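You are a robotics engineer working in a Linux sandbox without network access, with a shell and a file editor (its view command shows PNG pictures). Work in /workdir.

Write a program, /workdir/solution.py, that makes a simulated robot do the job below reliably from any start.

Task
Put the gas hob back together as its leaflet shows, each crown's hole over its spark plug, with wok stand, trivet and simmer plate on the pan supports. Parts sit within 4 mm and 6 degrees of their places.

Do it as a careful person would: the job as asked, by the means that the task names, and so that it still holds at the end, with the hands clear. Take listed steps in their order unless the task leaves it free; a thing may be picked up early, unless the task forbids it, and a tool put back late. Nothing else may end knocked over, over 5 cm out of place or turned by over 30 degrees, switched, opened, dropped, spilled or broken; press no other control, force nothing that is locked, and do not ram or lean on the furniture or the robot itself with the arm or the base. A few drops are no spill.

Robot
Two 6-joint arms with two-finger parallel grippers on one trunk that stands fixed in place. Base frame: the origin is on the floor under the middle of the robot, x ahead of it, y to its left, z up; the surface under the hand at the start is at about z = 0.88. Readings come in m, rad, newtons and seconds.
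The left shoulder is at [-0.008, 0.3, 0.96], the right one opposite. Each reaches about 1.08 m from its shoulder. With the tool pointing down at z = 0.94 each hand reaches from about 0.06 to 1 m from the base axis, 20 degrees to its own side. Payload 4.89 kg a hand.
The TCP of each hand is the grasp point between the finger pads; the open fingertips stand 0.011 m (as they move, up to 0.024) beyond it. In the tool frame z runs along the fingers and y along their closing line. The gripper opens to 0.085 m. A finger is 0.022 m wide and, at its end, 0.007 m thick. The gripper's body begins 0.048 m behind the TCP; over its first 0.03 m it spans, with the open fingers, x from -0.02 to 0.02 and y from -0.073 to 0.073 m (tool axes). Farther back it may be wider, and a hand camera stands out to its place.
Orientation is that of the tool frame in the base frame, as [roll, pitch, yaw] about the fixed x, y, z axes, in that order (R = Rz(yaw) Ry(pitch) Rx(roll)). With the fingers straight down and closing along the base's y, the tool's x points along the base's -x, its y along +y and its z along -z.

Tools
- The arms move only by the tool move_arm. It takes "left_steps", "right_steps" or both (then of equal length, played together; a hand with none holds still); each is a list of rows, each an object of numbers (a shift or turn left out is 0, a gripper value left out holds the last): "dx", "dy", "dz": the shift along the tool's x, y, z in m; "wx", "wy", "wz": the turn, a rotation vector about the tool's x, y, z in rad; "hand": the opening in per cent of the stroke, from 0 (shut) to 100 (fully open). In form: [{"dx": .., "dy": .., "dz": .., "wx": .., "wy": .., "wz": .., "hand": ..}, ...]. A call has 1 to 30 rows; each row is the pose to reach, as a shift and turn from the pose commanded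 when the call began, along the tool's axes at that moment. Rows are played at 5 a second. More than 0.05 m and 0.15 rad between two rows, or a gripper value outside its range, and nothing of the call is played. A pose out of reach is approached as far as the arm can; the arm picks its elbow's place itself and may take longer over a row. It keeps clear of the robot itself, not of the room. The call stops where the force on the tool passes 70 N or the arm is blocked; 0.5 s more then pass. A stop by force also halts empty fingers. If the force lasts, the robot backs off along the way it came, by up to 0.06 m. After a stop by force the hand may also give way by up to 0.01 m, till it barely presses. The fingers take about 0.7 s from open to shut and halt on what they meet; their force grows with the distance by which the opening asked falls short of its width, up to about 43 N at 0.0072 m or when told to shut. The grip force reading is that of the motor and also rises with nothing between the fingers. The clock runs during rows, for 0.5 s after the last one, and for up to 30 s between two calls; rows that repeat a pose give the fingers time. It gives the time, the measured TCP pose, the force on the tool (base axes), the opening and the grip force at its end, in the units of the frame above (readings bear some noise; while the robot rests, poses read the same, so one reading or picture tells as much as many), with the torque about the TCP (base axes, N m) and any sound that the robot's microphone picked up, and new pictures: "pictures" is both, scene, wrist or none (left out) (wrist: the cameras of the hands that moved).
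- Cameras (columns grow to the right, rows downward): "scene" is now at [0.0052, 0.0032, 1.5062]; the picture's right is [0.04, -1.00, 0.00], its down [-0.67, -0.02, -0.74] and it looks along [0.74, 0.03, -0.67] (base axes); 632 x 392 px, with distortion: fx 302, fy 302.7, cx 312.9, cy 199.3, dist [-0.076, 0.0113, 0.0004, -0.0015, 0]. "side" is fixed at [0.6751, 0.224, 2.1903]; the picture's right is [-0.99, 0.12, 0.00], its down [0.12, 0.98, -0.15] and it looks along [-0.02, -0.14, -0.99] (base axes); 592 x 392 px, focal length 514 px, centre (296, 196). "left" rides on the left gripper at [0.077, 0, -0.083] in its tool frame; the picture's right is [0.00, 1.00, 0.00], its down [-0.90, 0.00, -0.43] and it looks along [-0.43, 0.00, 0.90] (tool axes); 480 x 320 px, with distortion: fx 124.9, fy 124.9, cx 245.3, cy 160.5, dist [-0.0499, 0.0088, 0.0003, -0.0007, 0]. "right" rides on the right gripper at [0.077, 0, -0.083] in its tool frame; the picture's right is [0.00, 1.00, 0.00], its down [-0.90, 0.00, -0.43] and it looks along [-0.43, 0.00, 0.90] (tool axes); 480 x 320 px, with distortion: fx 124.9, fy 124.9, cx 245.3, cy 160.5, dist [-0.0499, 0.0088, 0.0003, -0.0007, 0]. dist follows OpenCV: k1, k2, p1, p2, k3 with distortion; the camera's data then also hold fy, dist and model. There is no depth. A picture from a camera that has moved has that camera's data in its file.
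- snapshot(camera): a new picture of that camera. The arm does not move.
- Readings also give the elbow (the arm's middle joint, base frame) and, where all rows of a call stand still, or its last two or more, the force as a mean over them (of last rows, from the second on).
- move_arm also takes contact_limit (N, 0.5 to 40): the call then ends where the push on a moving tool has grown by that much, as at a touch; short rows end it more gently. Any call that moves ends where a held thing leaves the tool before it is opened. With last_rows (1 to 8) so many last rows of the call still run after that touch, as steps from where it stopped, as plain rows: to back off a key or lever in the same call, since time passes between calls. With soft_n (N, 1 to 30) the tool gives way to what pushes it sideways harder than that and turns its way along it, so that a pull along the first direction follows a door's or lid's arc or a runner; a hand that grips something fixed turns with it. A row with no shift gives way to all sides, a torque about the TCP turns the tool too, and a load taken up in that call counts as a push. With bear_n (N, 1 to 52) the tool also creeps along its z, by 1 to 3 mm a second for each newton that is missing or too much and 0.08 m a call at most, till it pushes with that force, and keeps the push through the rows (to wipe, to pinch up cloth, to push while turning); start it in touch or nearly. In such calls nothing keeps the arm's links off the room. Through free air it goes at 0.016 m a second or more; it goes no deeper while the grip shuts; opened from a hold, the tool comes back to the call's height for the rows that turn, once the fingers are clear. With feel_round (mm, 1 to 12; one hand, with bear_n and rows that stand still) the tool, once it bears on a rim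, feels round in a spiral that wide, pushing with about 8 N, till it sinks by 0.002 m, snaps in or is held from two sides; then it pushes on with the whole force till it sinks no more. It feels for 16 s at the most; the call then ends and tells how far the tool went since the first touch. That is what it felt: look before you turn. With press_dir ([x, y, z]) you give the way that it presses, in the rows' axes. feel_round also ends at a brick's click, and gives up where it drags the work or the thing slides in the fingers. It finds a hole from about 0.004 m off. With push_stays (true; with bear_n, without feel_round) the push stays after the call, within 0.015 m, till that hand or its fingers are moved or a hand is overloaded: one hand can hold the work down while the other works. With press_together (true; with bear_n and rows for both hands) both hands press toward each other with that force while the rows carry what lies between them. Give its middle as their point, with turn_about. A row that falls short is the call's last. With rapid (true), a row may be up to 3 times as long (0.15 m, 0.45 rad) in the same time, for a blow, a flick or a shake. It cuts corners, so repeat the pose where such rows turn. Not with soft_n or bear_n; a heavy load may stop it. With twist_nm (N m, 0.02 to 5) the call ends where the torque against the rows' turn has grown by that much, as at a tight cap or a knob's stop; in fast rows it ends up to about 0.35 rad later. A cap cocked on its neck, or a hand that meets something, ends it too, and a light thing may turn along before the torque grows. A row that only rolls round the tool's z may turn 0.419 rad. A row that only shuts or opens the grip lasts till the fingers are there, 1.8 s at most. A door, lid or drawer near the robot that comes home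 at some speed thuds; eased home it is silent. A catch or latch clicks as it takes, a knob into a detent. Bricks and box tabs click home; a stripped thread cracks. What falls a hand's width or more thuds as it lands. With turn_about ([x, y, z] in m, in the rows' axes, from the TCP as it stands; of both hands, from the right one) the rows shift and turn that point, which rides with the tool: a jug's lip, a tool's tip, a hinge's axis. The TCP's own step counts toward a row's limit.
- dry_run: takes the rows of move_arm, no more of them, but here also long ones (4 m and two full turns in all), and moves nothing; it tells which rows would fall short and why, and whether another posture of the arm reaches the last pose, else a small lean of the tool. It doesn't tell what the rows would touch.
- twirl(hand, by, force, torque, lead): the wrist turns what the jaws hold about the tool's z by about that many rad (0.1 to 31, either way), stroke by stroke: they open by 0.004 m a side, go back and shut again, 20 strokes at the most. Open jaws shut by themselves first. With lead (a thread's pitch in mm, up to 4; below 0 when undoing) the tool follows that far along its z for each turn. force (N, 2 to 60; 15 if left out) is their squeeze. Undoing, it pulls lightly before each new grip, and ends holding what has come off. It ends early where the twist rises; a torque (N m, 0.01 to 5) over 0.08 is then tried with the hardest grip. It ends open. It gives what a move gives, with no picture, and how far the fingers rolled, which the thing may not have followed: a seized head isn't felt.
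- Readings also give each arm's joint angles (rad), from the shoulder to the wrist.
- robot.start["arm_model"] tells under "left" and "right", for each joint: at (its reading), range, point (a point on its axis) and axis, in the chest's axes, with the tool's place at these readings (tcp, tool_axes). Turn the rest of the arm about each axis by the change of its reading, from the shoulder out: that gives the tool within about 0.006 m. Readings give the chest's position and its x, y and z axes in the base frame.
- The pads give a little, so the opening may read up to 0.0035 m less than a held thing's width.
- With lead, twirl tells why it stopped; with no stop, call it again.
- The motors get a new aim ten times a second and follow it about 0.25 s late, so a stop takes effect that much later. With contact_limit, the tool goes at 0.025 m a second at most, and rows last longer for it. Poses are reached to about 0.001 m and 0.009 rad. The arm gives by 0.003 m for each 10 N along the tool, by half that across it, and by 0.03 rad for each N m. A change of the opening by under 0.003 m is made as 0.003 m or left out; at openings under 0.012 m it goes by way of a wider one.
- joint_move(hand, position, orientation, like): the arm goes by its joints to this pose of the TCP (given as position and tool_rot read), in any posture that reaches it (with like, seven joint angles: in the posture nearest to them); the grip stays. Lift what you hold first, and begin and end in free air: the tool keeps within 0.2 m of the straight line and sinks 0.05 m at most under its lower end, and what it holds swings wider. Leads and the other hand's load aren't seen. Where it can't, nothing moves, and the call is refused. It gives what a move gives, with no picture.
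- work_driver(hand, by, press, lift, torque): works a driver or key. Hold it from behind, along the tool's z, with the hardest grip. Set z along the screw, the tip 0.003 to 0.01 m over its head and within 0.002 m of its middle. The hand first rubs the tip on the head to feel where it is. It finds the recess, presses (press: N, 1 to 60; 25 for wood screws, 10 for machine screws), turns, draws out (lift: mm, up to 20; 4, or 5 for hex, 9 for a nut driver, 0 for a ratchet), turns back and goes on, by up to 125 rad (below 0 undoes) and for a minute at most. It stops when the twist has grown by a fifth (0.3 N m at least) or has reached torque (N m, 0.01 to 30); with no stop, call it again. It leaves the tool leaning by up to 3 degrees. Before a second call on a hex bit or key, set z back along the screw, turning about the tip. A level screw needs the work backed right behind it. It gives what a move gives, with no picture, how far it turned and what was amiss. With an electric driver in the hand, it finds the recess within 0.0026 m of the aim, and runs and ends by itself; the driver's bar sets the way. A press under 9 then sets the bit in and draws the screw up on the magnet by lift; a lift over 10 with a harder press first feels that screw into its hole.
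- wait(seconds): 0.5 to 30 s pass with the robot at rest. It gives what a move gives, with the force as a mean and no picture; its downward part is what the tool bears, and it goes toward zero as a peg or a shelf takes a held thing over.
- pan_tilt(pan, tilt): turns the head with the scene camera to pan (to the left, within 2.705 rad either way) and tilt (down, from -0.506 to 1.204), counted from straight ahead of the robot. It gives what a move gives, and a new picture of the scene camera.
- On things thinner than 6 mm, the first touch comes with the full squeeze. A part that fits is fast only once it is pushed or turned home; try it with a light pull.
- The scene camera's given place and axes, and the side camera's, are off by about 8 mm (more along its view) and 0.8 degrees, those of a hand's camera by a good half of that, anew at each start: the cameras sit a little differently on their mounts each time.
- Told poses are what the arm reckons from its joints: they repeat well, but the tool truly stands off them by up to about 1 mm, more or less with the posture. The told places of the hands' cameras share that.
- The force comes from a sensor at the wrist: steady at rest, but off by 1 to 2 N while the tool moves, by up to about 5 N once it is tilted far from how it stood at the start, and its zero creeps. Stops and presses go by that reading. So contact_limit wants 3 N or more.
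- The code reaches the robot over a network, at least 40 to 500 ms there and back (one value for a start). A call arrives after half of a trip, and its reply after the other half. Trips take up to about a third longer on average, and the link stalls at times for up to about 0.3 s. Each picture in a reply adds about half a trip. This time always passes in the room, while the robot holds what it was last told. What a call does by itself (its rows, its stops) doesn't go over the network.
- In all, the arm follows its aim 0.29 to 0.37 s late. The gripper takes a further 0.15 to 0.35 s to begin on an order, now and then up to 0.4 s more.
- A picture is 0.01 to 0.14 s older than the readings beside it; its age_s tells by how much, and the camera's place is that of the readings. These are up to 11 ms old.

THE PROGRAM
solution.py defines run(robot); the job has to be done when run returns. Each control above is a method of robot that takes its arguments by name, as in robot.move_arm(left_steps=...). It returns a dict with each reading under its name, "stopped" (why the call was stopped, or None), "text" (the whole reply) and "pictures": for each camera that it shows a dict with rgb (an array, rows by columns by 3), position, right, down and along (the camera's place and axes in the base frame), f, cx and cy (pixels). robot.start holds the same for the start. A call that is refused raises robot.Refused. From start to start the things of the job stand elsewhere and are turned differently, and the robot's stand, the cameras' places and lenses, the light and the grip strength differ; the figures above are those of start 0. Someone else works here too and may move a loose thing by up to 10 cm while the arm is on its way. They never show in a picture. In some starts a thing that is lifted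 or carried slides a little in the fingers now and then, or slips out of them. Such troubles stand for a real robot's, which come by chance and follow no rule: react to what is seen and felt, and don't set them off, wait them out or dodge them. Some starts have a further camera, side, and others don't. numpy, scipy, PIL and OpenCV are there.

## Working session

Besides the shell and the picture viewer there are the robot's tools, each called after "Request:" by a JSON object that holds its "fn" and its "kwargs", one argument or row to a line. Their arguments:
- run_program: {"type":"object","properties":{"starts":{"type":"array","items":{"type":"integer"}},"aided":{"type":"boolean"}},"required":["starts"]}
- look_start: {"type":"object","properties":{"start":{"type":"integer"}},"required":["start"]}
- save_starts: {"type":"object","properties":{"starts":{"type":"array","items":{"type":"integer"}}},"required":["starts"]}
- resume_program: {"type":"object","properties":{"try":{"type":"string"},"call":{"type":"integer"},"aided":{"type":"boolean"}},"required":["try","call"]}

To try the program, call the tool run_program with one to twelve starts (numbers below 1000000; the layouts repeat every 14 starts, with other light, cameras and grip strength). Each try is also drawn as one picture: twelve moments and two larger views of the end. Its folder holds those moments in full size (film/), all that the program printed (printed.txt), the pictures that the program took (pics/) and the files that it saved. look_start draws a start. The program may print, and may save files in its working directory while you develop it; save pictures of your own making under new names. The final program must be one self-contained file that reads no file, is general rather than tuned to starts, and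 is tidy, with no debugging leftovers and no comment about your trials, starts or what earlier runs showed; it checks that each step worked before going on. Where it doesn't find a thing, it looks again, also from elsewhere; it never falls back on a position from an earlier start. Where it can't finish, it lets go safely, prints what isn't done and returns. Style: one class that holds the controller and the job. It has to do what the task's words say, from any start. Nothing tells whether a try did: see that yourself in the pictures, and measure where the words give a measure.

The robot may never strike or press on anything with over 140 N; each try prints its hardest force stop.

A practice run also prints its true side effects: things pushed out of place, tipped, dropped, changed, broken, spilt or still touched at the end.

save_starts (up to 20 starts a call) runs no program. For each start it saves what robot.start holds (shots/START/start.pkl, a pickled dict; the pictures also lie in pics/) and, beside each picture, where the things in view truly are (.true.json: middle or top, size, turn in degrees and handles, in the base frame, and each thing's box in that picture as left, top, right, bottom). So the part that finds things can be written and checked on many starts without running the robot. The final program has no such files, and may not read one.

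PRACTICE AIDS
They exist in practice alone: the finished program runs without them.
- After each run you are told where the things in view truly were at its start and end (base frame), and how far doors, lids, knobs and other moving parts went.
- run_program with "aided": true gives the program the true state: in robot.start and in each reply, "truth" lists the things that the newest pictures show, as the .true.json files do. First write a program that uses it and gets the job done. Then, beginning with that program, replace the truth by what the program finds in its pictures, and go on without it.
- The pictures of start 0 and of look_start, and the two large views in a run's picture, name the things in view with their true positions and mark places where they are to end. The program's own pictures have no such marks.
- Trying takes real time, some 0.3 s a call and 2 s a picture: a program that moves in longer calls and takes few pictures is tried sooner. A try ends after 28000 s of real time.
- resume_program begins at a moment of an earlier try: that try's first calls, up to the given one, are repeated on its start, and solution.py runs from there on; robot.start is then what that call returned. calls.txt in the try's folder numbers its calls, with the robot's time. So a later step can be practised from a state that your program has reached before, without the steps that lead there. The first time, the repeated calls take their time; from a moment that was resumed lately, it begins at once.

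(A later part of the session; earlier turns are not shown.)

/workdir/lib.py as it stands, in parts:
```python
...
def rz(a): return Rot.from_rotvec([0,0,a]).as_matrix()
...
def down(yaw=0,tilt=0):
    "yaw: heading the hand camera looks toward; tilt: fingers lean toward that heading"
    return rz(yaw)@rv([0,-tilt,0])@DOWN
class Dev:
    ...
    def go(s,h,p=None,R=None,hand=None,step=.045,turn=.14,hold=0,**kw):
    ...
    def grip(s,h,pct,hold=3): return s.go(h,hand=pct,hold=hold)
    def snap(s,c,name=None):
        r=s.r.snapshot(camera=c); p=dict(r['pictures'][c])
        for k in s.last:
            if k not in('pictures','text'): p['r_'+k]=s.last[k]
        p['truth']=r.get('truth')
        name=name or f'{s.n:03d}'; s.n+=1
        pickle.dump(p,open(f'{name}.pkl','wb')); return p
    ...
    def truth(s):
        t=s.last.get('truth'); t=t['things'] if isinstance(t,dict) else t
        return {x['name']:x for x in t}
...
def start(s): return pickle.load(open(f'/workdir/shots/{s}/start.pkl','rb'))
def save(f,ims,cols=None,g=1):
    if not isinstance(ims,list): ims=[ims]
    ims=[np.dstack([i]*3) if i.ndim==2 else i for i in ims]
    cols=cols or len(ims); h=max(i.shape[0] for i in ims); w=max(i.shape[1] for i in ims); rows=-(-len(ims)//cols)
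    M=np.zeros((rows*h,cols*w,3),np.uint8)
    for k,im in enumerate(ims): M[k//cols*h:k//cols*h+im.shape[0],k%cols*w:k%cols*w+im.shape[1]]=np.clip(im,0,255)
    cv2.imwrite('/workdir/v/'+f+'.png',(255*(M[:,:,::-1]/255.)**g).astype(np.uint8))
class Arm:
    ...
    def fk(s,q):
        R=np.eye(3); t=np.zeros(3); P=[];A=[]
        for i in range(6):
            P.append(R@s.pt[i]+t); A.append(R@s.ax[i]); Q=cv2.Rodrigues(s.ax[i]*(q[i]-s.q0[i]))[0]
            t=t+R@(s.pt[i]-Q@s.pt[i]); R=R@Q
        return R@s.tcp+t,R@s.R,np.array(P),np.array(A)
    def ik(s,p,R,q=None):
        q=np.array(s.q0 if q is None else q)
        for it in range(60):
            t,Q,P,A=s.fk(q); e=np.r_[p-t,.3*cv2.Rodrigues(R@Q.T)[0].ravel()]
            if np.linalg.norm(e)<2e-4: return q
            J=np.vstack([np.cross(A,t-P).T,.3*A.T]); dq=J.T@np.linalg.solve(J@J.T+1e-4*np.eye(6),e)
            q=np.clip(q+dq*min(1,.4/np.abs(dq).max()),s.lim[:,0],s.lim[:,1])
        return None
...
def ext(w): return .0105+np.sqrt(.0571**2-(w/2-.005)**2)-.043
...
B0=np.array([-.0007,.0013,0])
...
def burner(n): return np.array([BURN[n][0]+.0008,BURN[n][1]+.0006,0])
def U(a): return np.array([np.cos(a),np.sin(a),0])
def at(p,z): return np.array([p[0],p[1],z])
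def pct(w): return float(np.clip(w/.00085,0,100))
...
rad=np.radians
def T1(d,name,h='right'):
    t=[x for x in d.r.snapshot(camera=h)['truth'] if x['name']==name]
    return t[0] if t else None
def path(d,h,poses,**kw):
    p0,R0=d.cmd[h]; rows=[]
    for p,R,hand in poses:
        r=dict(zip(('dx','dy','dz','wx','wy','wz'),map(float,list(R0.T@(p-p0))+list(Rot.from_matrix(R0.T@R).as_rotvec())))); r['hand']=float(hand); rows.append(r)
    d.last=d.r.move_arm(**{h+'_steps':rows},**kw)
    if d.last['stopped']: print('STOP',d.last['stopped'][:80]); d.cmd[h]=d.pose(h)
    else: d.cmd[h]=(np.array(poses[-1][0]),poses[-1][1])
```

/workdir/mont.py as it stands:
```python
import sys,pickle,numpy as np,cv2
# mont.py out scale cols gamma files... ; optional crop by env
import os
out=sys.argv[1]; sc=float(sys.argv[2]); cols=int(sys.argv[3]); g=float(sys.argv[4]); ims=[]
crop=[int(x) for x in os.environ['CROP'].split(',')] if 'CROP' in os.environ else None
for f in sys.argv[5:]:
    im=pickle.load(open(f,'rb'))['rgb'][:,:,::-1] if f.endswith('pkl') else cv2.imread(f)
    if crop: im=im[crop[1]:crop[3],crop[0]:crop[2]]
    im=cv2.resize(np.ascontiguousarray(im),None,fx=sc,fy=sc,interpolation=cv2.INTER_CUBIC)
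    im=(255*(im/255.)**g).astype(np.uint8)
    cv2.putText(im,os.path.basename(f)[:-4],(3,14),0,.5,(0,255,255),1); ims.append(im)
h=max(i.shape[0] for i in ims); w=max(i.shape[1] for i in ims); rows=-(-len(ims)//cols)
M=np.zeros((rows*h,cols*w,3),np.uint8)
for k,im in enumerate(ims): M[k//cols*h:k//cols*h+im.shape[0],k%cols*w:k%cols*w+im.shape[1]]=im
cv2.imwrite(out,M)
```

```bash
cd /workdir
cat > t1.py <<'E'
from lib import *
np.set_printoptions(precision=3,suppress=True,linewidth=150)
S=start(0); A=Arm(S,'right'); print(A.q0); print(A.pt); print(A.ax); print(A.tcp)
Z=np.array([0,0,1.])
for hd in (-90,-55,-30,0,20,40):
  for pit in (25,32):
    U0=U(rad(hd)); p=rad(pit); f=U0*np.cos(p)-Z*np.sin(p); y=-(Z*np.cos(p)+U0*np.sin(p)); R=np.column_stack([np.cross(y,f),y,f])
    P=np.array([.854,-.551,.931])-U0*.065
    q=A.ik(P,R,[-0.079, 0.752, 1.564, 3.255, 2.347, -1.096])
    if q is not None: print(hd,pit,q,A.fk(q)[2][2:,2],A.fk(q)[2][3])
    else: print(hd,pit,None)
E
python t1.py; grep -a STOP runs/029_start0/printed.txt | cut -c1-200
```

```text
[ 0.353 -0.246  1.409  1.164  1.568  0.352]
[[ 0.06  -0.42   0.96 ]
 [ 0.012 -0.291  0.96 ]
 [-0.039 -0.449  1.372]
 [ 0.298 -0.325  1.527]
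 [ 0.254 -0.206  1.527]
 [ 0.348 -0.171  1.428]]
[[ 0.     0.     1.   ]
 [-0.346  0.938  0.   ]
 [-0.346  0.938  0.   ]
 [ 0.346 -0.938  0.   ]
 [-0.938 -0.346 -0.001]
 [ 0.     0.003 -1.   ]]
[ 0.348 -0.17   1.286]
-90 25 [0.024 0.945 1.075 1.968 2.705 0.058] [1.209 1.038 1.038 0.991] [ 0.757 -0.396  1.038]
-90 32 [0.007 0.914 1.075 1.978 2.583 0.013] [1.219 1.06  1.06  1.006] [ 0.755 -0.408  1.06 ]
-55 25 [-0.051  0.815  1.618  3.355  2.367 -1.074] [1.251 0.954 0.954 0.991] [ 0.624 -0.442  0.954]
-55 32 [-0.068  0.749  1.628  3.166  2.291 -0.99 ] [1.271 0.988 0.988 1.006] [ 0.62  -0.451  0.988]
-30 25 [-0.227  0.727  1.865  3.709  1.839 -1.442] [1.277 0.943 0.943 0.991] [ 0.536 -0.523  0.943]
-30 32 [-0.234  0.663  1.86   3.516  1.815 -1.414] [1.295 0.975 0.975 1.006] [ 0.537 -0.527  0.975]
0 25 [-0.509  0.691  1.943  3.714  1.113 -1.802] [1.287 0.945 0.945 0.991] [ 0.467 -0.639  0.945]
0 32 [-0.496  0.625  1.932  3.511  1.156 -1.85 ] [1.305 0.978 0.978 1.006] [ 0.472 -0.635  0.978]
20 25 [-0.644  0.706  1.848  3.417  0.708 -2.147] [1.283 0.957 0.957 0.991] [ 0.458 -0.711  0.957]
20 32 [-0.624  0.638  1.841  3.213  0.794 -2.232] [1.301 0.992 0.992 1.006] [ 0.465 -0.703  0.992]
40 25 [-0.704  0.709  1.669  2.722  0.466 -2.759] [1.282 0.999 0.999 0.991] [ 0.482 -0.77   0.999]
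40 32 [-0.683  0.664  1.646  2.604  0.587 -2.794] [1.294 1.03  1.03  1.006] [ 0.492 -0.763  1.03 ]
STOP right stopped in row 4 (right hand): the arm was blocked (forearm on something ou [ 0.8135 -0.4969  0.9311] [0.1, 1.5, -0.6]
STOP right stopped in row 7 (right hand): the arm was blocked; the commanded pose is n [ 0.8068 -0.4842  0.9322] [0.9, 1.2, -0.4]
```

View /workdir/runs/029_start0/film.png

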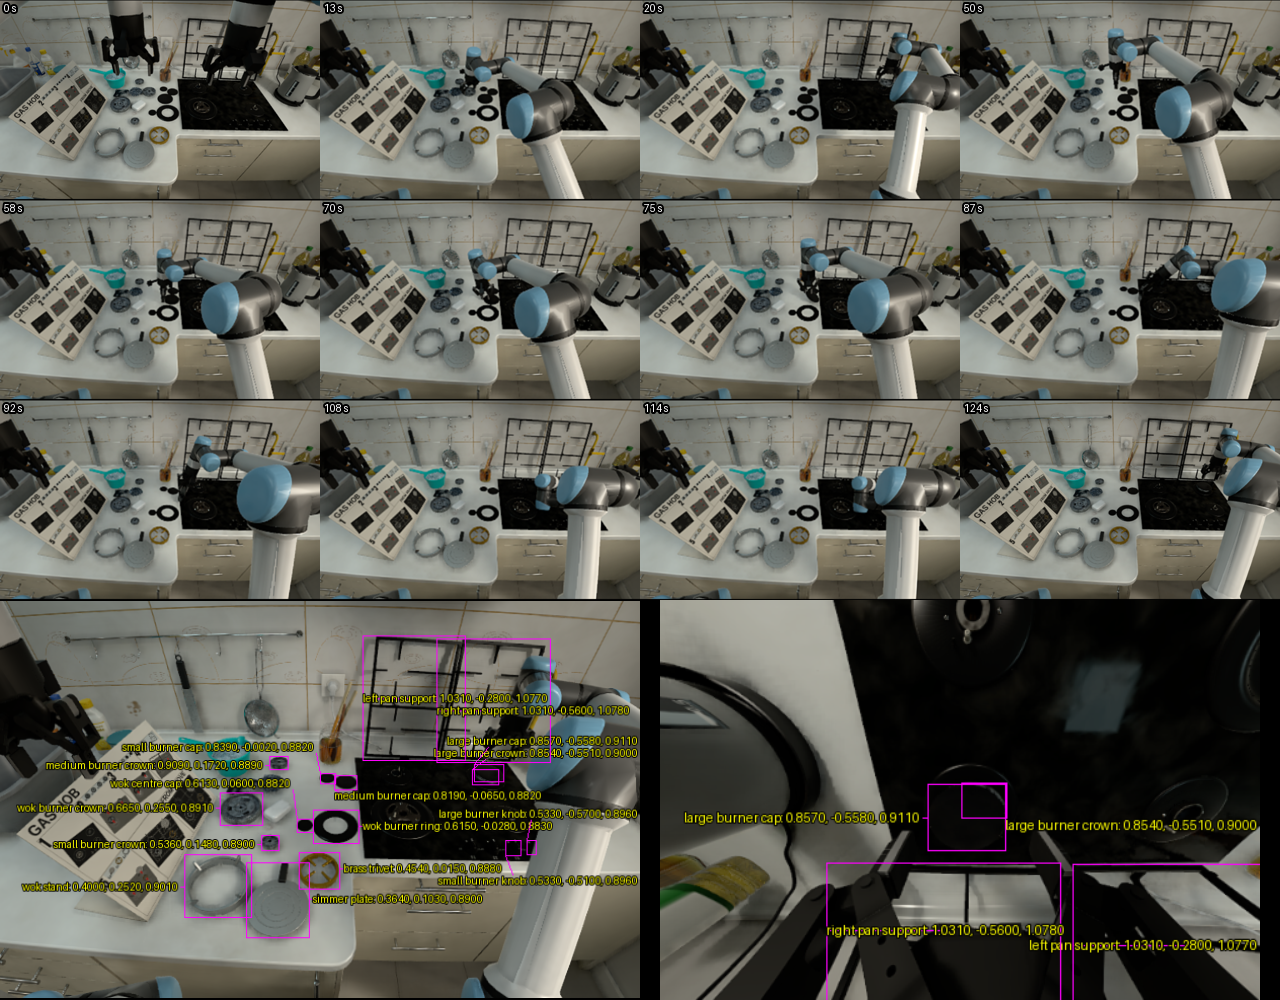

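```bash
cd /workdir
python - <<'E'
from lib import *
a=np.load('leaf_top.npy'); print(a.shape,a.dtype)
b=cv2.resize(np.clip(a,0,255).astype(np.uint8),None,fx=900/a.shape[1],fy=900/a.shape[1],interpolation=cv2.INTER_AREA); save('a',b,g=.7)
E
python mont.py v/b.png 1.3 2 .45 runs/020_start0/{top0,top2,side0,r_pre}.pkl
```

```text
(1183, 1365, 3) float64
```

View /workdir/v/a.png

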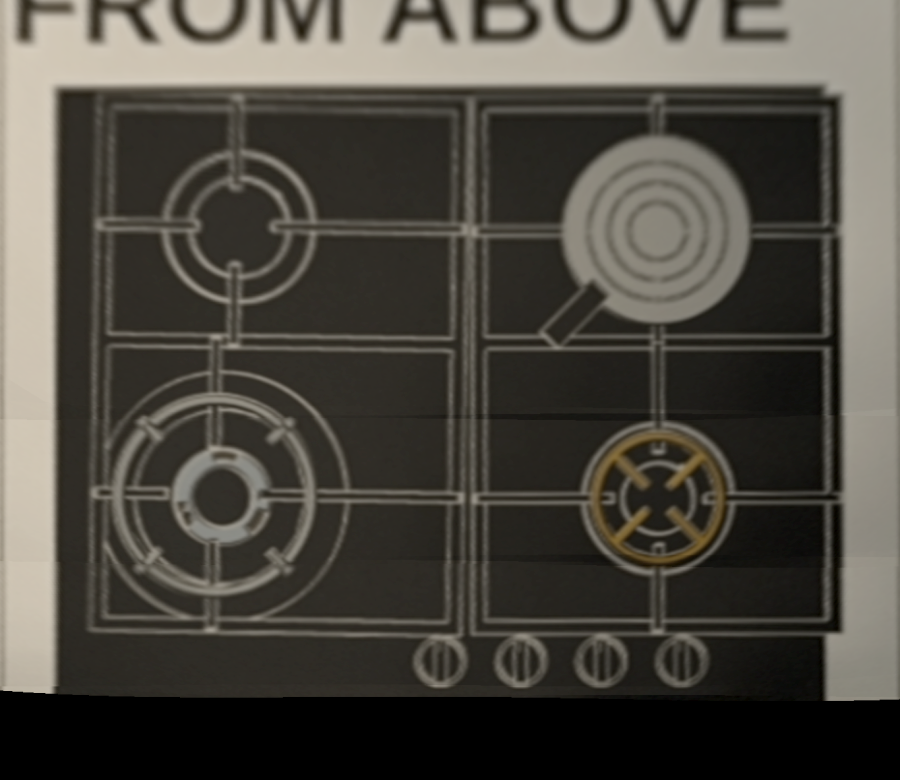

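View /workdir/v/b.png

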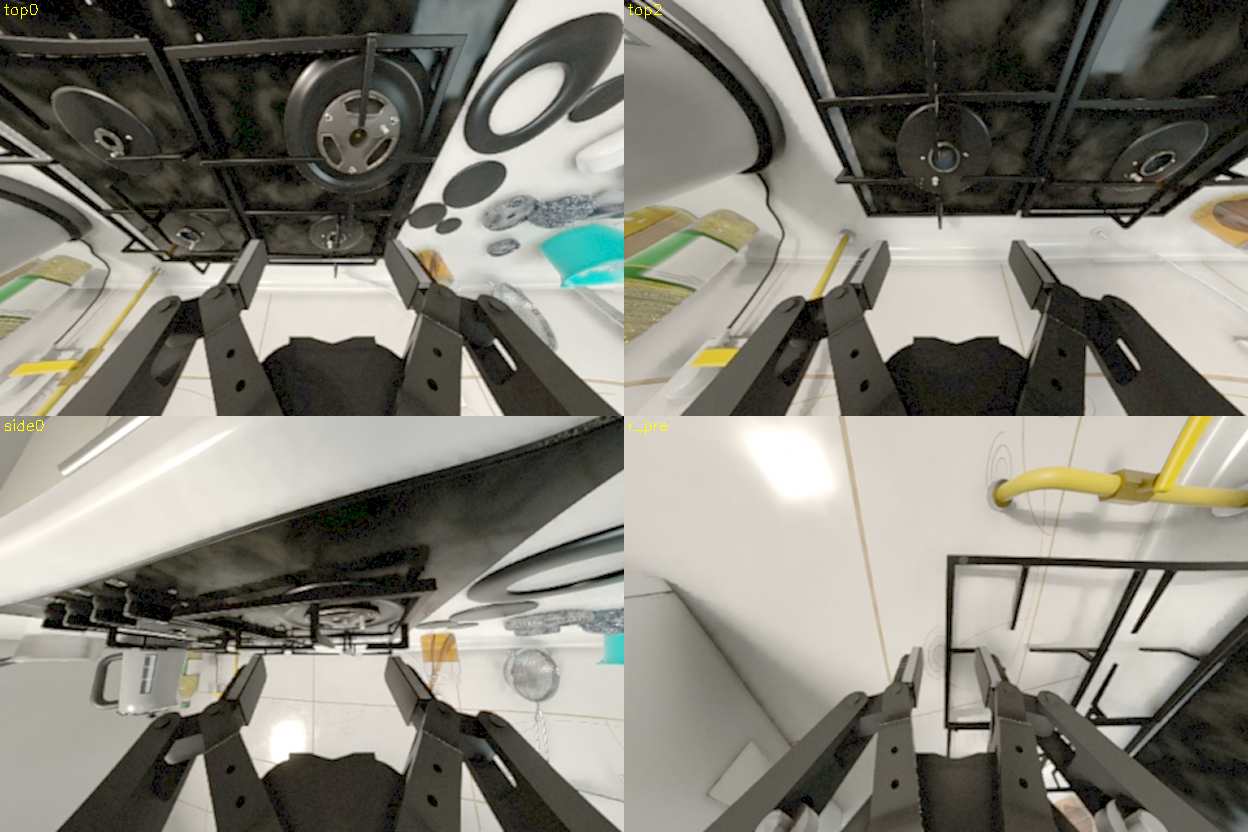

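```bash
cd /workdir && cat > solution.py <<'E'
import sys,os; sys.path.insert(0,'/workdir')
from lib import *
def pit(th,s=1):
    return down(0,np.pi/2-th)@rz(s*np.pi/2)
def run(robot):
    d=Dev(robot); T=d.truth(); h='right'; Z=np.array([0,0,1.])
    def st(tag,name=None,h='right'):
        name=name or cur; L=d.last; t=d.truth().get(name) or T1(d,name,h) or {}; print(tag,L[h+'_position'],L[h+'_grip_width'],L[h+'_ft_force'],L[h+'_ft_torque'],t.get('centre'),t.get('yaw'),t.get('tilt')); return t
    d.go('left',[.3,.35,1.3],down(0)); d.last=robot.pan_tilt(pan=-.4,tilt=.65)
    for name,y,s,tg,ty,px,py in (('left pan support',-.33,-1,(.7547,-.2695),-1,(.016,.005),(.045,.033)),('right pan support',-.63,-1,(.7535,-.5523),0,(.016,.021),(-.015,0))):
        cur=name; c=np.array(T[name]['centre']); a=rad(14); n=np.array([np.cos(a),0,-np.sin(a)]); u=np.array([np.sin(a),0,np.cos(a)])
        bar=c+.1975*u-.012*n; bar[1]=y; L0=.392; hinge=bar-L0*u; R=pit(a,s); dep=.008
        d.go(h,[.7,y,1.25],pit(rad(60),s),hand=pct(.04)); d.go(h,bar-.1*n,R); d.snap(h,name[0]+'_pre')
        d.go(h,bar-dep*n,R,step=.01,contact_limit=4); d.grip(h,0); st('shut')
        def pose(ph,th):
            R=pit(rad(th),s); return hinge+L0*np.array([-np.cos(rad(ph)),0,np.sin(rad(ph))])+[0,0,.008*np.cos(rad(min(ph,90)))]-dep*R[:,2],R,0
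        ph0,th0=104,14
        for ph,th in ((90,14),(75,14),(60,14),(45,14),(30,14),(14,14),(10,35),(7,55),(5,75),(3,90)):
            path(d,h,[pose(ph0+(ph-ph0)*k/5,th0+(th-th0)*k/5) for k in range(1,6)]); ph0,th0=ph,th
            if ph in(90,45,14,3): st(f'ph{ph}')
            if d.last['stopped']: break
        p=d.pose(h)[0]; R=d.cmd[h][1]; d.go(h,at(p,.89),R,step=.002,contact_limit=18); st('down'); d.grip(h,pct(.025)); d.go(h,at(p,.98),R); t=st('landed')
        tg=np.array([*tg,0])+B0; Q=rz(rad(ty))
        for loc,yaw,z in ((px,-90,.893),(py,0,.921)):
            c=np.array(t['centre'])+B0; Qc=rz(rad(t['yaw']+90)); R=down(rad(yaw+t['yaw']+90)); p=c+Qc@[*loc,0]; z+=ext(.01)
            d.go(h,at(p,.98),R,hand=pct(.034)); d.go(h,at(p,z+.015),R); d.go(h,at(p,z),R,step=.004,contact_limit=5); d.grip(h,0); st('pinch')
            d.go(h,at(p,z+.012),R,step=.003); st('lift'); p=tg+Q@[*loc,0]; R=down(rad(yaw+ty)); d.cmd[h]=(at(d.cmd[h][0],z+.012),d.cmd[h][1]); d.go(h,at(p,z+.012),R,step=.003,hold=1); st('shift')
            d.go(h,at(p,z-.002),R,step=.003); st('set'); d.grip(h,pct(.03)); d.go(h,at(p,.98),R); t=st('free')
    for j,(x,y) in enumerate([(.68,-.27),(.85,-.27),(.85,-.55),(.68,-.55),(.5,-.4),(.7,-.4)]):
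        d.go(h,[x,y,1.03],down(0,.3 if j<4 else .8),hand=100); d.snap(h,f'top{j}')
    for j,(x,y,a) in enumerate([(.44,.02,0),(.36,.10,0),(.39,.24,0),(.36,.10,-1.5)]):
        d.go(h,[x,y,1.1],down(a)); d.go(h,[x,y,.96],down(a)); d.snap(h,f'acc{j}'); d.go(h,[x,y,1.05],down(a))
E
```

```text
(no output)
```

Request:
{"fn": "run_program", "kwargs": {
  "starts": [0],
  "aided": true
}}

```text
start 0: the program ran to its end; ended at 203 s after 102 calls; force stops 0; side effects: none; picture: runs/030_start0/film.png
truly, at the start (base frame, m): medium burner crown middle [0.909, 0.172, 0.889], turned 86.0 degrees; medium burner cap middle [0.809, -0.062, 0.882], turned -90.0 degrees; wok burner crown middle [0.665, 0.255, 0.891], turned -98.0 degrees; wok centre cap middle [0.613, 0.06, 0.882], turned -90.0 degrees; wok burner ring middle [0.615, -0.028, 0.883], turned -90.0 degrees; large burner crown middle [0.795, 0.094, 0.889], turned -153.0 degrees; large burner cap middle [0.738, -0.013, 0.882], turned -90.0 degrees; small burner crown middle [0.536, 0.148, 0.89], turned -10.0 degrees; small burner cap middle [0.839, -0.002, 0.882], turned -90.0 degrees; left pan support middle [1.031, -0.28, 1.077], turned -89.0 degrees; right pan support middle [1.031, -0.56, 1.078], turned -90.0 degrees; wok stand middle [0.4, 0.252, 0.901], turned -77.0 degrees; brass trivet middle [0.454, 0.015, 0.888], turned -93.0 degrees; simmer plate middle [0.364, 0.103, 0.89], turned 133.0 degrees
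truly, at the end (base frame, m): medium burner crown middle [0.909, 0.172, 0.889], turned 86.0 degrees; medium burner cap middle [0.809, -0.062, 0.882], turned -90.0 degrees; wok burner crown middle [0.665, 0.255, 0.891], turned -98.0 degrees; wok centre cap middle [0.613, 0.06, 0.882], turned -90.0 degrees; wok burner ring middle [0.615, -0.028, 0.883], turned -90.0 degrees; large burner crown middle [0.795, 0.094, 0.889], turned -153.0 degrees; large burner cap middle [0.738, -0.013, 0.882], turned -90.0 degrees; small burner crown middle [0.536, 0.148, 0.89], turned -10.0 degrees; small burner cap middle [0.839, -0.002, 0.882], turned -90.0 degrees; left pan support middle [0.757, -0.265, 0.909], turned -90.0 degrees; right pan support middle [0.754, -0.552, 0.907], turned -90.0 degrees; wok stand middle [0.4, 0.252, 0.901], turned -77.0 degrees; brass trivet middle [0.454, 0.015, 0.888], turned -93.0 degrees; simmer plate middle [0.364, 0.103, 0.89], turned 133.0 degrees; soap bar middle [0.659, 0.143, 0.893], turned -36.0 degrees; hob leaflet middle [0.52, 0.463, 1.014], turned -6.0 degrees
truly, parts that move: medium burner knob turns from 0 (shut) to 270 (open) degrees: 0 at the start, 0 to 0 on the way, 0 at the end; wok burner knob turns from 0 (shut) to 270 (open) degrees: 0 at the start, 0 to 0 on the way, 0 at the end; top pan unit pan drawer slides from 0 (shut) to 475 (open) mm: 0 at the start, 0 to 0 on the way, 0 at the end; kettle lid turns from 0 (shut) to 82 (open) degrees: -0 at the start, -0 to -0 on the way, -0 at the end; gas cock turns from 90 (shut) to 0 (open) degrees: 90 at the start, 90 to 90 on the way, 90 at the end; large burner knob turns from 0 (shut) to 270 (open) degrees: 0 at the start, 0 to 0 on the way, 0 at the end; small burner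 knob turns from 0 (shut) to 270 (open) degrees: 0 at the start, 0 to 0 on the way, 0 at the end
69, 0.909] -91.0 0
pinch [0.7986, -0.2344, 0.9452] 0.0069 [-1.8, 3.1, 0.0] [0.02, -0.21, 0.01] [0.754, -0.27, 0.909] -91.0 0
lift [0.8003, -0.2362, 0.9577] 0.0069 [0.2, 0.9, -12.8] [0.21, -0.49, 0.02] [0.756, -0.27, 0.919] -91.0 3
shift [0.8004, -0.2366, 0.9568] 0.0069 [-0.4, 0.9, -13.2] [0.16, -0.42, -0.05] [0.756, -0.271, 0.918] -91.0 3
set [0.7996, -0.2359, 0.9456] 0.0069 [1.6, 1.1, -10.6] [0.11, -0.04, -0.04] [0.755, -0.271, 0.909] -91.0 0
free [0.7991, -0.2368, 0.9794] 0.0303 [0.2, 0.2, -1.0] [-0.03, 0.02, 0.0] [0.755, -0.271, 0.909] -91.0 0
shut [1.0598, -0.6301, 1.2721] 0.0099 [-0.9, 2.2, -1.0] [0.1, -0.06, -0.31] [1.03, -0.562, 1.078] -83.0 104
ph90 [0.9656, -0.63, 1.2851] 0.0105 [0.8, 2.0, -8.8] [-0.55, -0.51, -0.4] [0.951, -0.566, 1.087] -85.0 100
ph45 [0.6851, -0.6278, 1.1782] 0.0135 [-4.3, 0.2, -3.5] [-0.59, -0.19, -0.39] [0.831, -0.552, 1.045] -85.0 46
ph14 [0.5817, -0.6275, 0.9972] 0.0099 [-9.4, -0.3, -5.8] [-0.63, 0.02, -0.44] [0.772, -0.553, 0.959] -87.0 15
ph3 [0.5801, -0.6268, 0.9288] 0.012 [-4.5, 1.4, -5.8] [-0.24, -0.12, 0.88] [0.774, -0.554, 0.932] -87.0 7
down [0.5802, -0.6256, 0.9104] 0.0108 [-2.9, 1.1, -5.5] [-0.01, -0.01, 0.64] [0.774, -0.554, 0.922] -88.0 4
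landed [0.5814, -0.6279, 0.9781] 0.0249 [-0.1, 0.6, -0.7] [-0.09, -0.01, -0.01] [0.772, -0.554, 0.91] -88.0 0
pinch [0.7873, -0.5314, 0.9181] 0.0087 [0.3, -0.8, 0.4] [0.17, -0.02, 0.16] [0.772, -0.554, 0.91] -88.0 0
lift [0.7865, -0.531, 0.9293] 0.0093 [0.0, 0.2, -12.5] [0.14, -0.09, -0.02] [0.77, -0.554, 0.919] -88.0 3
shift [0.7687, -0.53, 0.9297] 0.0087 [-0.1, -0.2, -11.0] [-0.1, -0.05, 0.06] [0.752, -0.553, 0.916] -90.0 4
STOP right stopped in row 4 (right hand): the held thing left the tool; the commanded  [ 0.7688 -0.53    0.9216] [-0.7, 0.1, -1.2]
set [0.7688, -0.53, 0.9216] 0.0 [-0.7, 0.1, -1.2] [-0.02, -0.1, 0.0] [0.752, -0.553, 0.907] -90.0 1
free [0.7687, -0.5299, 0.9796] 0.03 [0.6, 0.6, -1.1] [-0.09, 0.09, -0.01] [0.752, -0.553, 0.907] -90.0 1
pinch [0.7365, -0.552, 0.9456] 0.0069 [0.0, -0.5, -0.2] [0.06, -0.39, 0.11] [0.752, -0.553, 0.907] -90.0 1
lift [0.7365, -0.5515, 0.9566] 0.0069 [0.1, -0.1, -14.4] [0.01, 0.28, -0.01] [0.752, -0.553, 0.918] -90.0 1
shift [0.7376, -0.5503, 0.9571] 0.0069 [0.4, 0.2, -15.6] [-0.07, 0.27, -0.04] [0.754, -0.551, 0.919] -90.0 1
set [0.738, -0.5513, 0.9454] 0.0069 [1.4, 0.6, -10.8] [0.01, 0.35, 0.02] [0.754, -0.552, 0.907] -90.0 1
free [0.738, -0.5513, 0.9801] 0.0303 [0.0, 0.3, 0.1] [-0.06, 0.0, -0.02] [0.754, -0.552, 0.907] -90.0 1
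```

```bash
cd /workdir && head -14 runs/030_start0/printed.txt | cut -c1-170; python mont.py v/b.png 1.3 2 .6 runs/030_start0/{acc0,acc1,acc2,acc3,top4,top5}.pkl
```

```text
shut [1.0597, -0.3301, 1.2718] 0.0096 [-1.2, 2.5, -4.2] [0.19, -0.13, -0.29] [1.032, -0.281, 1.077] -88.0 104
ph90 [0.9651, -0.3306, 1.2849] 0.0108 [0.7, 1.6, -11.0] [-0.28, -0.47, -0.34] [0.969, -0.286, 1.086] -90.0 95
ph45 [0.6868, -0.3307, 1.1762] 0.0135 [-1.6, 0.9, -6.2] [-0.38, -0.25, -0.35] [0.835, -0.28, 1.045] -88.0 46
ph14 [0.5824, -0.3306, 0.9955] 0.0096 [-19.5, 0.2, -3.3] [-0.41, 0.11, -0.2] [0.773, -0.279, 0.958] -88.0 15
ph3 [0.5807, -0.3305, 0.9269] 0.0111 [-3.7, 0.9, -6.1] [-0.28, -0.06, 0.55] [0.777, -0.28, 0.929] -89.0 6
down [0.5807, -0.3302, 0.9102] 0.0105 [-5.1, 1.3, -2.1] [-0.28, 0.08, 0.34] [0.777, -0.28, 0.921] -89.0 4
landed [0.581, -0.3314, 0.9794] 0.0255 [0.2, 0.3, 0.1] [-0.05, 0.01, -0.01] [0.775, -0.28, 0.912] -89.0 1
pinch [0.7909, -0.2735, 0.9179] 0.0087 [2.1, 0.6, 0.1] [0.03, 0.01, 0.08] [0.775, -0.28, 0.912] -89.0 1
lift [0.79, -0.2736, 0.9293] 0.0087 [-0.1, 0.1, -14.8] [0.02, -0.2, -0.02] [0.774, -0.28, 0.923] -89.0 1
shift [0.7702, -0.2631, 0.9297] 0.0087 [0.4, -0.2, -15.0] [0.07, -0.13, 0.0] [0.754, -0.269, 0.924] -91.0 1
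set [0.7707, -0.2639, 0.9153] 0.0087 [3.3, 1.0, -13.0] [-0.22, 0.1, 0.24] [0.754, -0.269, 0.91] -91.0 0
free [0.7705, -0.2639, 0.9799] 0.0297 [0.1, 0.0, -0.3] [0.0, 0.01, -0.02] [0.754, -0.269, 0.909] -91.0 0
pinch [0.7986, -0.2344, 0.9452] 0.0069 [-1.8, 3.1, 0.0] [0.02, -0.21, 0.01] [0.754, -0.27, 0.909] -91.0 0
lift [0.8003, -0.2362, 0.9577] 0.0069 [0.2, 0.9, -12.8] [0.21, -0.49, 0.02] [0.756, -0.27, 0.919] -91.0 3
```

View /workdir/v/b.png

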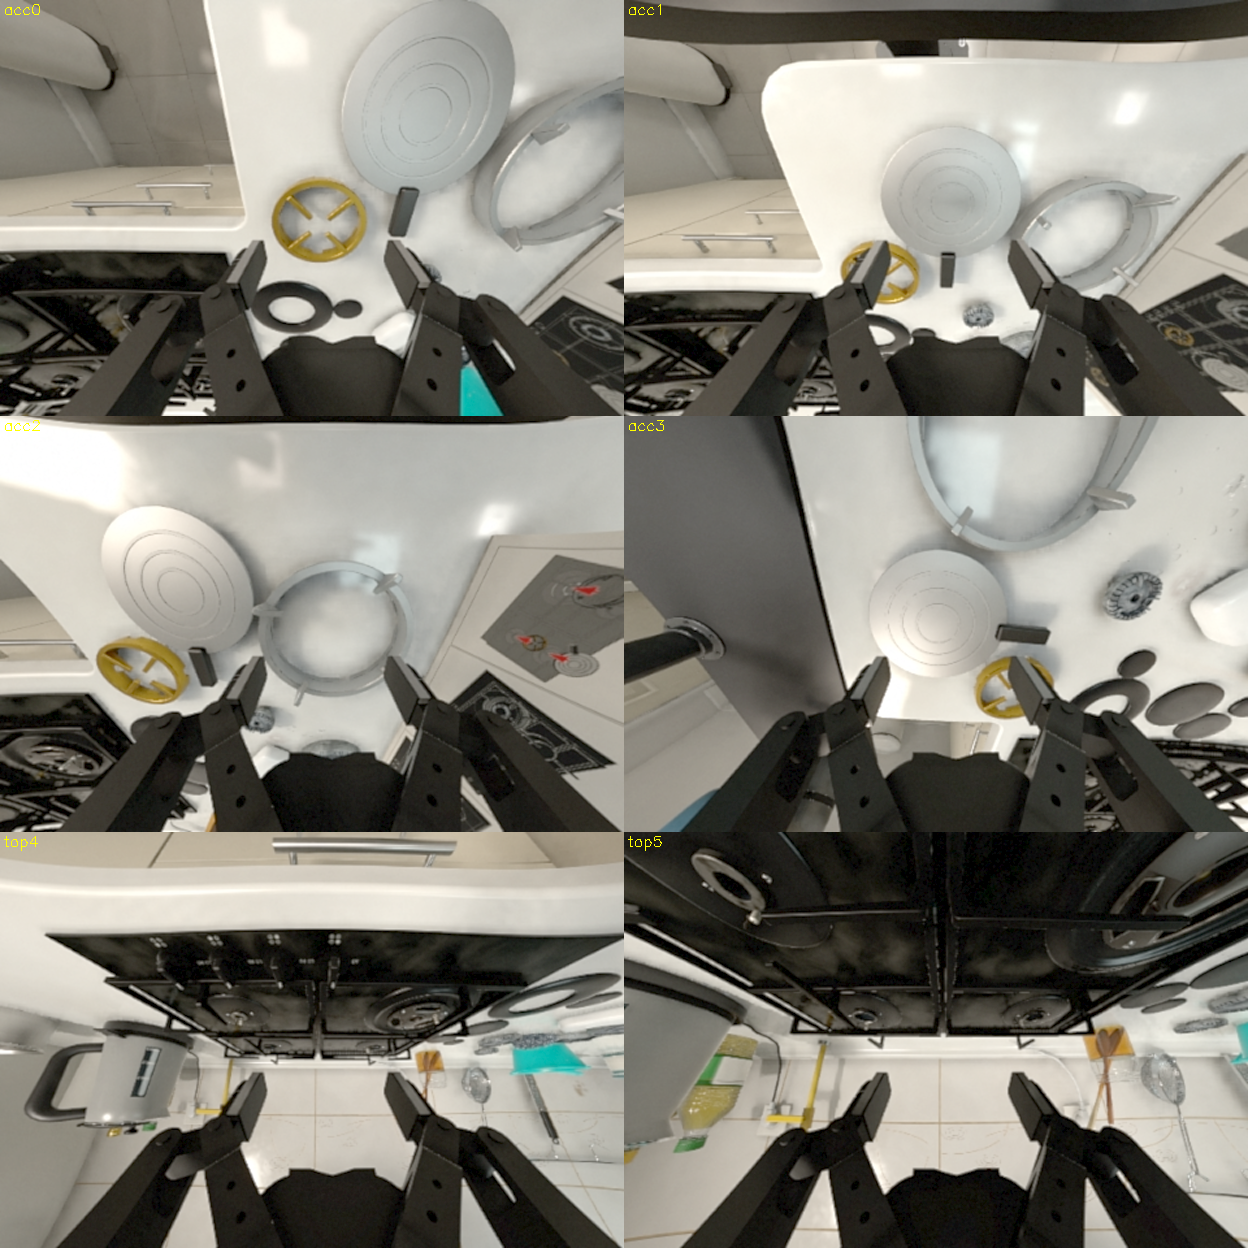

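```bash
cd /workdir
cat > solution.py <<'E'
import sys,os; sys.path.insert(0,'/workdir')
from lib import *
def pit(th,s=1):
    return down(0,np.pi/2-th)@rz(s*np.pi/2)
def run(robot):
    d=Dev(robot); T=d.truth(); h='right'; Z=np.array([0,0,1.])
    def st(tag,name=None,h='right'):
        name=name or cur; L=d.last; t=d.truth().get(name) or T1(d,name,h) or {}; print(tag,L[h+'_position'],L[h+'_grip_width'],L[h+'_ft_force'],t.get('centre'),t.get('yaw'),t.get('tilt')); return t
    d.go('left',[.3,.35,1.3],down(0)); d.last=robot.pan_tilt(pan=-.4,tilt=.65)
    S={'left':((.7547,-.2695),-1,((.03,.033),0,.919),((.016,.005),-90,.889)),'right':((.7535,-.5523),0,((.016,.022),-90,.889),((-.008,0),0,.917))}
    def fine(side,t,extra):
        tg,ty,A,B=S[side]; tg=np.array([*tg,0])+B0+extra; Q=rz(rad(ty))
        for loc,yaw,z in (A,B):
            c=np.array(t['centre'])+B0; Qc=rz(rad(t['yaw']+90)); R=down(rad(yaw+ty)); p=c+Qc@[*loc,0]+[.003,.003,0]; z+=ext(.01)
            d.go(h,at(p,.98),R,hand=pct(.036)); d.go(h,at(p,z+.02),R); d.go(h,at(p,z),R,step=.004,contact_limit=5); d.grip(h,0); st('pinch')
            if loc==B[0]:
                d.go(h,at(p,z+.011),R,step=.003); st('lift'); p=tg+Q@[*loc,0]; d.go(h,at(p,z+.011),R,step=.003,hold=1); st('shift')
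                d.go(h,at(p,z-.005),R,step=.003); st('set')
            d.grip(h,pct(.03)); d.go(h,at(p,.98),R); t=st('free')
        return t
    for side,y,s in (('left',-.285,-1),('right',-.537,-1)):
        cur=name=side+' pan support'; c=np.array(T[name]['centre']); a=rad(14); n=np.array([np.cos(a),0,-np.sin(a)]); u=np.array([np.sin(a),0,np.cos(a)])
        bar=c+.1975*u-.012*n; bar[1]=y; L0=.390; hinge=bar-L0*u; R=pit(a,s); dep=.008
        d.go(h,[.7,y,1.25],pit(rad(60),s),hand=pct(.04)); d.go(h,bar-.1*n,R); d.snap(h,name[0]+'_pre')
        d.go(h,bar-dep*n,R,step=.01,contact_limit=4); d.grip(h,0); st('shut')
        def pose(ph,th):
            R=pit(rad(th),s); k=np.cos(rad(min(ph,90))); return hinge+(L0+.012*k)*np.array([-np.cos(rad(ph)),0,np.sin(rad(ph))])+[0,0,.008*k]-dep*R[:,2],R,0
        ph0,th0=104,14
        for ph,th in ((90,14),(75,14),(60,14),(45,14),(30,14),(14,14),(10,35),(7,55),(5,75),(3,90)):
            path(d,h,[pose(ph0+(ph-ph0)*k/5,th0+(th-th0)*k/5) for k in range(1,6)]); ph0,th0=ph,th
            if ph in(90,45,14,3): st(f'ph{ph}')
            if d.last['stopped']: break
        p=d.pose(h)[0]; R=d.cmd[h][1]; d.go(h,at(p,.89),R,step=.002,contact_limit=18); st('down'); d.grip(h,pct(.022)); d.go(h,at(p,.98),R); t=st('landed')
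        t=fine(side,t,[0,.006,0] if side=='left' else [0,0,0])
    cur='left pan support'; fine('left',st('left'),[0,0,0])
    def place(name,grip,yaw,ztip,w,op,tgt,turn):
        nonlocal cur; cur=name
        R=down(yaw); z=ztip+ext(w); c=np.array(T[name]['centre'])+B0
        d.go(h,at(grip,1.03),R,hand=pct(op)); d.go(h,at(grip,z+.025),R); d.go(h,at(grip,z),R,step=.004,contact_limit=4); d.grip(h,0); st('shut')
        d.go(h,at(grip,z+.02),R,step=.006); st('up'); d.go(h,at(grip,z+.09),R,step=.02); d.snap(h,name[0]+'_held')
        R=down(yaw+turn); q=tgt+rz(turn)@(grip-cen); d.go(h,at(q,z+.09),R,step=.03,turn=.1); st('over')
        for off in ((0,0),(.002,0),(.004,0),(0,.003),(0,0)):
            p=q+[*off,0]; d.go(h,at(p,z+.057),R,step=.02); d.go(h,at(p,z+.03),R,step=.002,contact_limit=4); st(f'off{off}'); 
            if off!=(0,0) or p is q: pass
        d.go(h,d.pose(h)[0]-Z*.002,R); d.grip(h,pct(op)); d.go(h,at(q,1.05),R); st('end')
    n='simmer plate'; a=rad(T[n]['yaw']-134); sz=T[n]
    import json; print(sz)
    c=np.array(T[n]['centre'])+B0; cen=c-.0093*np.sqrt(2)*U(a)
    place(n,cen+U(a)*.068,a,.888,.017,.035,at(burner('large'),cen[2]),rad(136)-a)
    n='brass trivet'; cen=np.array(T[n]['centre'])+B0; a=rad(T[n]['yaw']+90)
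    place(n,cen+U(a-np.pi/2)*.046,a,.886,.009,.024,at(burner('small'),cen[2]),-a)
    n='wok stand'; cen=np.array(T[n]['centre'])+B0; a=rad(T[n]['yaw']+90)
    place(n,cen+U(a)*.068,a-np.pi/2,.888,.0096,.026,at(burner('wok')+[.0017,.0058,0],cen[2]),rad(-1)-a)
    for j,(x,y) in enumerate([(.62,-.23),(.82,-.55),(.62,-.55)]):
        d.go(h,[x,y,1.03],down(0,.2),hand=100); d.snap(h,f'top{j}')
E
```

```text
(no output)
```

Request:
{"fn": "run_program", "kwargs": {
  "starts": [0],
  "aided": true
}}

```text
start 0: the program crashed; ended at 105 s after 61 calls; force stops 0; side effects: none; picture: runs/031_start0/film.png
truly, at the start (base frame, m): medium burner crown middle [0.909, 0.172, 0.889], turned 86.0 degrees; medium burner cap middle [0.809, -0.062, 0.882], turned -90.0 degrees; wok burner crown middle [0.665, 0.255, 0.891], turned -98.0 degrees; wok centre cap middle [0.613, 0.06, 0.882], turned -90.0 degrees; wok burner ring middle [0.615, -0.028, 0.883], turned -90.0 degrees; large burner crown middle [0.795, 0.094, 0.889], turned -153.0 degrees; large burner cap middle [0.738, -0.013, 0.882], turned -90.0 degrees; small burner crown middle [0.536, 0.148, 0.89], turned -10.0 degrees; small burner cap middle [0.839, -0.002, 0.882], turned -90.0 degrees; left pan support middle [1.031, -0.28, 1.077], turned -89.0 degrees; right pan support middle [1.031, -0.56, 1.078], turned -90.0 degrees; wok stand middle [0.4, 0.252, 0.901], turned -77.0 degrees; brass trivet middle [0.454, 0.015, 0.888], turned -93.0 degrees; simmer plate middle [0.364, 0.103, 0.89], turned 133.0 degrees
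truly, at the end (base frame, m): medium burner crown middle [0.909, 0.172, 0.889], turned 86.0 degrees; medium burner cap middle [0.809, -0.062, 0.882], turned -90.0 degrees; wok burner crown middle [0.665, 0.255, 0.891], turned -98.0 degrees; wok centre cap middle [0.613, 0.06, 0.882], turned -90.0 degrees; wok burner ring middle [0.615, -0.028, 0.883], turned -90.0 degrees; large burner crown middle [0.795, 0.094, 0.889], turned -153.0 degrees; large burner cap middle [0.738, -0.013, 0.882], turned -90.0 degrees; small burner crown middle [0.536, 0.148, 0.89], turned -10.0 degrees; small burner cap middle [0.839, -0.002, 0.882], turned -90.0 degrees; left pan support middle [0.754, -0.266, 0.909], turned -91.0 degrees; right pan support middle [1.03, -0.562, 1.078], turned -84.0 degrees; wok stand middle [0.4, 0.252, 0.901], turned -77.0 degrees; brass trivet middle [0.454, 0.015, 0.888], turned -93.0 degrees; simmer plate middle [0.364, 0.103, 0.89], turned 133.0 degrees; wok burner knob middle [0.533, -0.45, 0.896], turned to 0.0 degrees (shut 0.0, open 270.0); small burner knob middle [0.533, -0.51, 0.896], turned to 0.0 degrees (shut 0.0, open 270.0)
truly, parts that move: medium burner knob turns from 0 (shut) to 270 (open) degrees: 0 at the start, 0 to 0 on the way, -0 at the end; wok burner knob turns from 0 (shut) to 270 (open) degrees: 0 at the start, 0 to 0 on the way, 0 at the end; top pan unit pan drawer slides from 0 (shut) to 475 (open) mm: 0 at the start, 0 to 0 on the way, 0 at the end; small burner knob turns from 0 (shut) to 270 (open) degrees: 0 at the start, 0 to 0 on the way, 0 at the end
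483  1.209] [ 0.745 -0.432  1.145] head pan, tilt: [-0.4, 0.651]
short right [ 0.902 -0.485  1.21 ] [ 0.748 -0.434  1.146] head pan, tilt: [-0.4, 0.651]
short right [ 0.904 -0.485  1.21 ] [ 0.751 -0.436  1.148] head pan, tilt: [-0.4, 0.651]
short right [ 0.905 -0.487  1.211] [ 0.754 -0.438  1.149] head pan, tilt: [-0.4, 0.651]
short right [ 0.906 -0.488  1.212] [ 0.757 -0.44   1.15 ] head pan, tilt: [-0.4, 0.651]
short right [ 0.908 -0.489  1.212] [ 0.76  -0.443  1.151] head pan, tilt: [-0.4, 0.651]
short right [ 0.909 -0.49   1.213] [ 0.762 -0.444  1.153] head pan, tilt: [-0.4, 0.651]
short right [ 0.911 -0.491  1.214] [ 0.765 -0.447  1.154] head pan, tilt: [-0.4, 0.651]
short right [ 0.912 -0.492  1.214] [ 0.767 -0.449  1.156] head pan, tilt: [-0.4, 0.651]
short right [ 0.913 -0.493  1.215] [ 0.77  -0.451  1.157] head pan, tilt: [-0.4, 0.651]
short right [ 0.915 -0.494  1.216] [ 0.773 -0.454  1.158] head pan, tilt: [-0.4, 0.651]
short right [ 0.916 -0.496  1.216] [ 0.776 -0.455  1.159] head pan, tilt: [-0.4, 0.651]
short right [ 0.918 -0.496  1.217] [ 0.778 -0.457  1.161] head pan, tilt: [-0.4, 0.651]
short right [ 0.919 -0.497  1.218] [ 0.781 -0.46   1.162] head pan, tilt: [-0.4, 0.651]
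short right [ 0.92  -0.499  1.218] [ 0.784 -0.462  1.164] head pan, tilt: [-0.4, 0.651]
short right [ 0.922 -0.5    1.219] [ 0.787 -0.465  1.165] head pan, tilt: [-0.4, 0.651]
short right [ 0.923 -0.501  1.22 ] [ 0.789 -0.467  1.166] head pan, tilt: [-0.4, 0.651]
short right [ 1.059 -0.537  1.274] [ 0.792 -0.469  1.168] head pan, tilt: [-0.4, 0.651]
shut [0.7917, -0.4682, 1.1677] 0.0 [-0.9, -0.1, -1.5] [1.03, -0.562, 1.078] -84.0 104
Traceback (most recent call last):
  File "solution.py", line 30, in run
    path(d,h,[pose(ph0+(ph-ph0)*k/5,th0+(th-th0)*k/5) for k in range(1,6)]); ph0,th0=ph,th
    ~~~~^^^^^^^^^^^^^^^^^^^^^^^^^^^^^^^^^^^^^^^^^^^^^^^^^^^^^^^^^^^^^^^^^^^
  File "/workdir/lib.py", line 147, in path
    d.last=d.r.move_arm(**{h+'_steps':rows},**kw)
           ~~~~~~~~~~~~^^^^^^^^^^^^^^^^^^^^^^^^^^
Refused: row 1 steps farther than a row can; nothing moved
```

```bash
cd /workdir && head -22 runs/031_start0/printed.txt | cut -c1-150
```

```text
shut [1.0615, -0.2849, 1.2714] 0.0096 [-2.2, 2.7, -3.0] [1.032, -0.28, 1.077] -88.0 104
ph90 [0.9672, -0.2854, 1.2831] 0.0105 [0.2, 2.3, -11.8] [0.96, -0.283, 1.086] -89.0 97
ph45 [0.6849, -0.2851, 1.1807] 0.0132 [-1.8, 1.5, -6.8] [0.827, -0.284, 1.047] -90.0 47
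ph14 [0.5779, -0.285, 0.9968] 0.0096 [-1.8, 1.9, -7.5] [0.767, -0.284, 0.959] -90.0 16
ph3 [0.5737, -0.2851, 0.9269] 0.0108 [-4.2, 0.7, -5.7] [0.771, -0.284, 0.93] -90.0 7
down [0.575, -0.285, 0.9124] 0.0105 [-3.6, 1.8, -2.9] [0.772, -0.284, 0.923] -90.0 4
landed [0.573, -0.2857, 0.978] 0.0216 [0.5, 0.5, 0.3] [0.77, -0.284, 0.912] -90.0 1
pinch [0.8019, -0.2472, 0.9438] 0.0069 [0.6, -2.4, 0.1] [0.77, -0.283, 0.912] -90.0 1
free [0.8021, -0.2471, 0.9795] 0.0297 [0.5, 0.1, -0.8] [0.77, -0.283, 0.912] -90.0 1
pinch [0.7881, -0.2731, 0.9131] 0.0087 [-1.0, 1.8, 0.1] [0.772, -0.283, 0.912] -90.0 1
lift [0.7885, -0.2733, 0.9193] 0.0093 [-1.5, 4.2, -15.3] [0.772, -0.283, 0.918] -91.0 1
shift [0.771, -0.258, 0.9246] 0.0087 [0.1, -0.1, -14.4] [0.754, -0.267, 0.924] -92.0 1
set [0.7705, -0.2572, 0.9104] 0.0087 [2.3, 0.6, -11.8] [0.754, -0.266, 0.91] -91.0 0
free [0.7703, -0.2572, 0.9794] 0.0303 [0.3, 1.0, -0.4] [0.754, -0.266, 0.909] -91.0 0
short right [ 0.7   -0.537  1.25 ] [ 0.729 -0.418  1.136] head pan, tilt: [-0.4, 0.651]
short right [ 0.97  -0.537  1.297] [ 0.731 -0.421  1.138] head pan, tilt: [-0.4, 0.651]
short right [ 0.895 -0.479  1.206] [ 0.735 -0.423  1.141] head pan, tilt: [-0.4, 0.651]
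short right [ 0.897 -0.48   1.208] [ 0.739 -0.427  1.142] head pan, tilt: [-0.4, 0.651]
short right [ 0.899 -0.482  1.208] [ 0.742 -0.43   1.144] head pan, tilt: [-0.4, 0.651]
short right [ 0.901 -0.483  1.209] [ 0.745 -0.432  1.145] head pan, tilt: [-0.4, 0.651]
short right [ 0.902 -0.485  1.21 ] [ 0.748 -0.434  1.146] head pan, tilt: [-0.4, 0.651]
short right [ 0.904 -0.485  1.21 ] [ 0.751 -0.436  1.148] head pan, tilt: [-0.4, 0.651]
```

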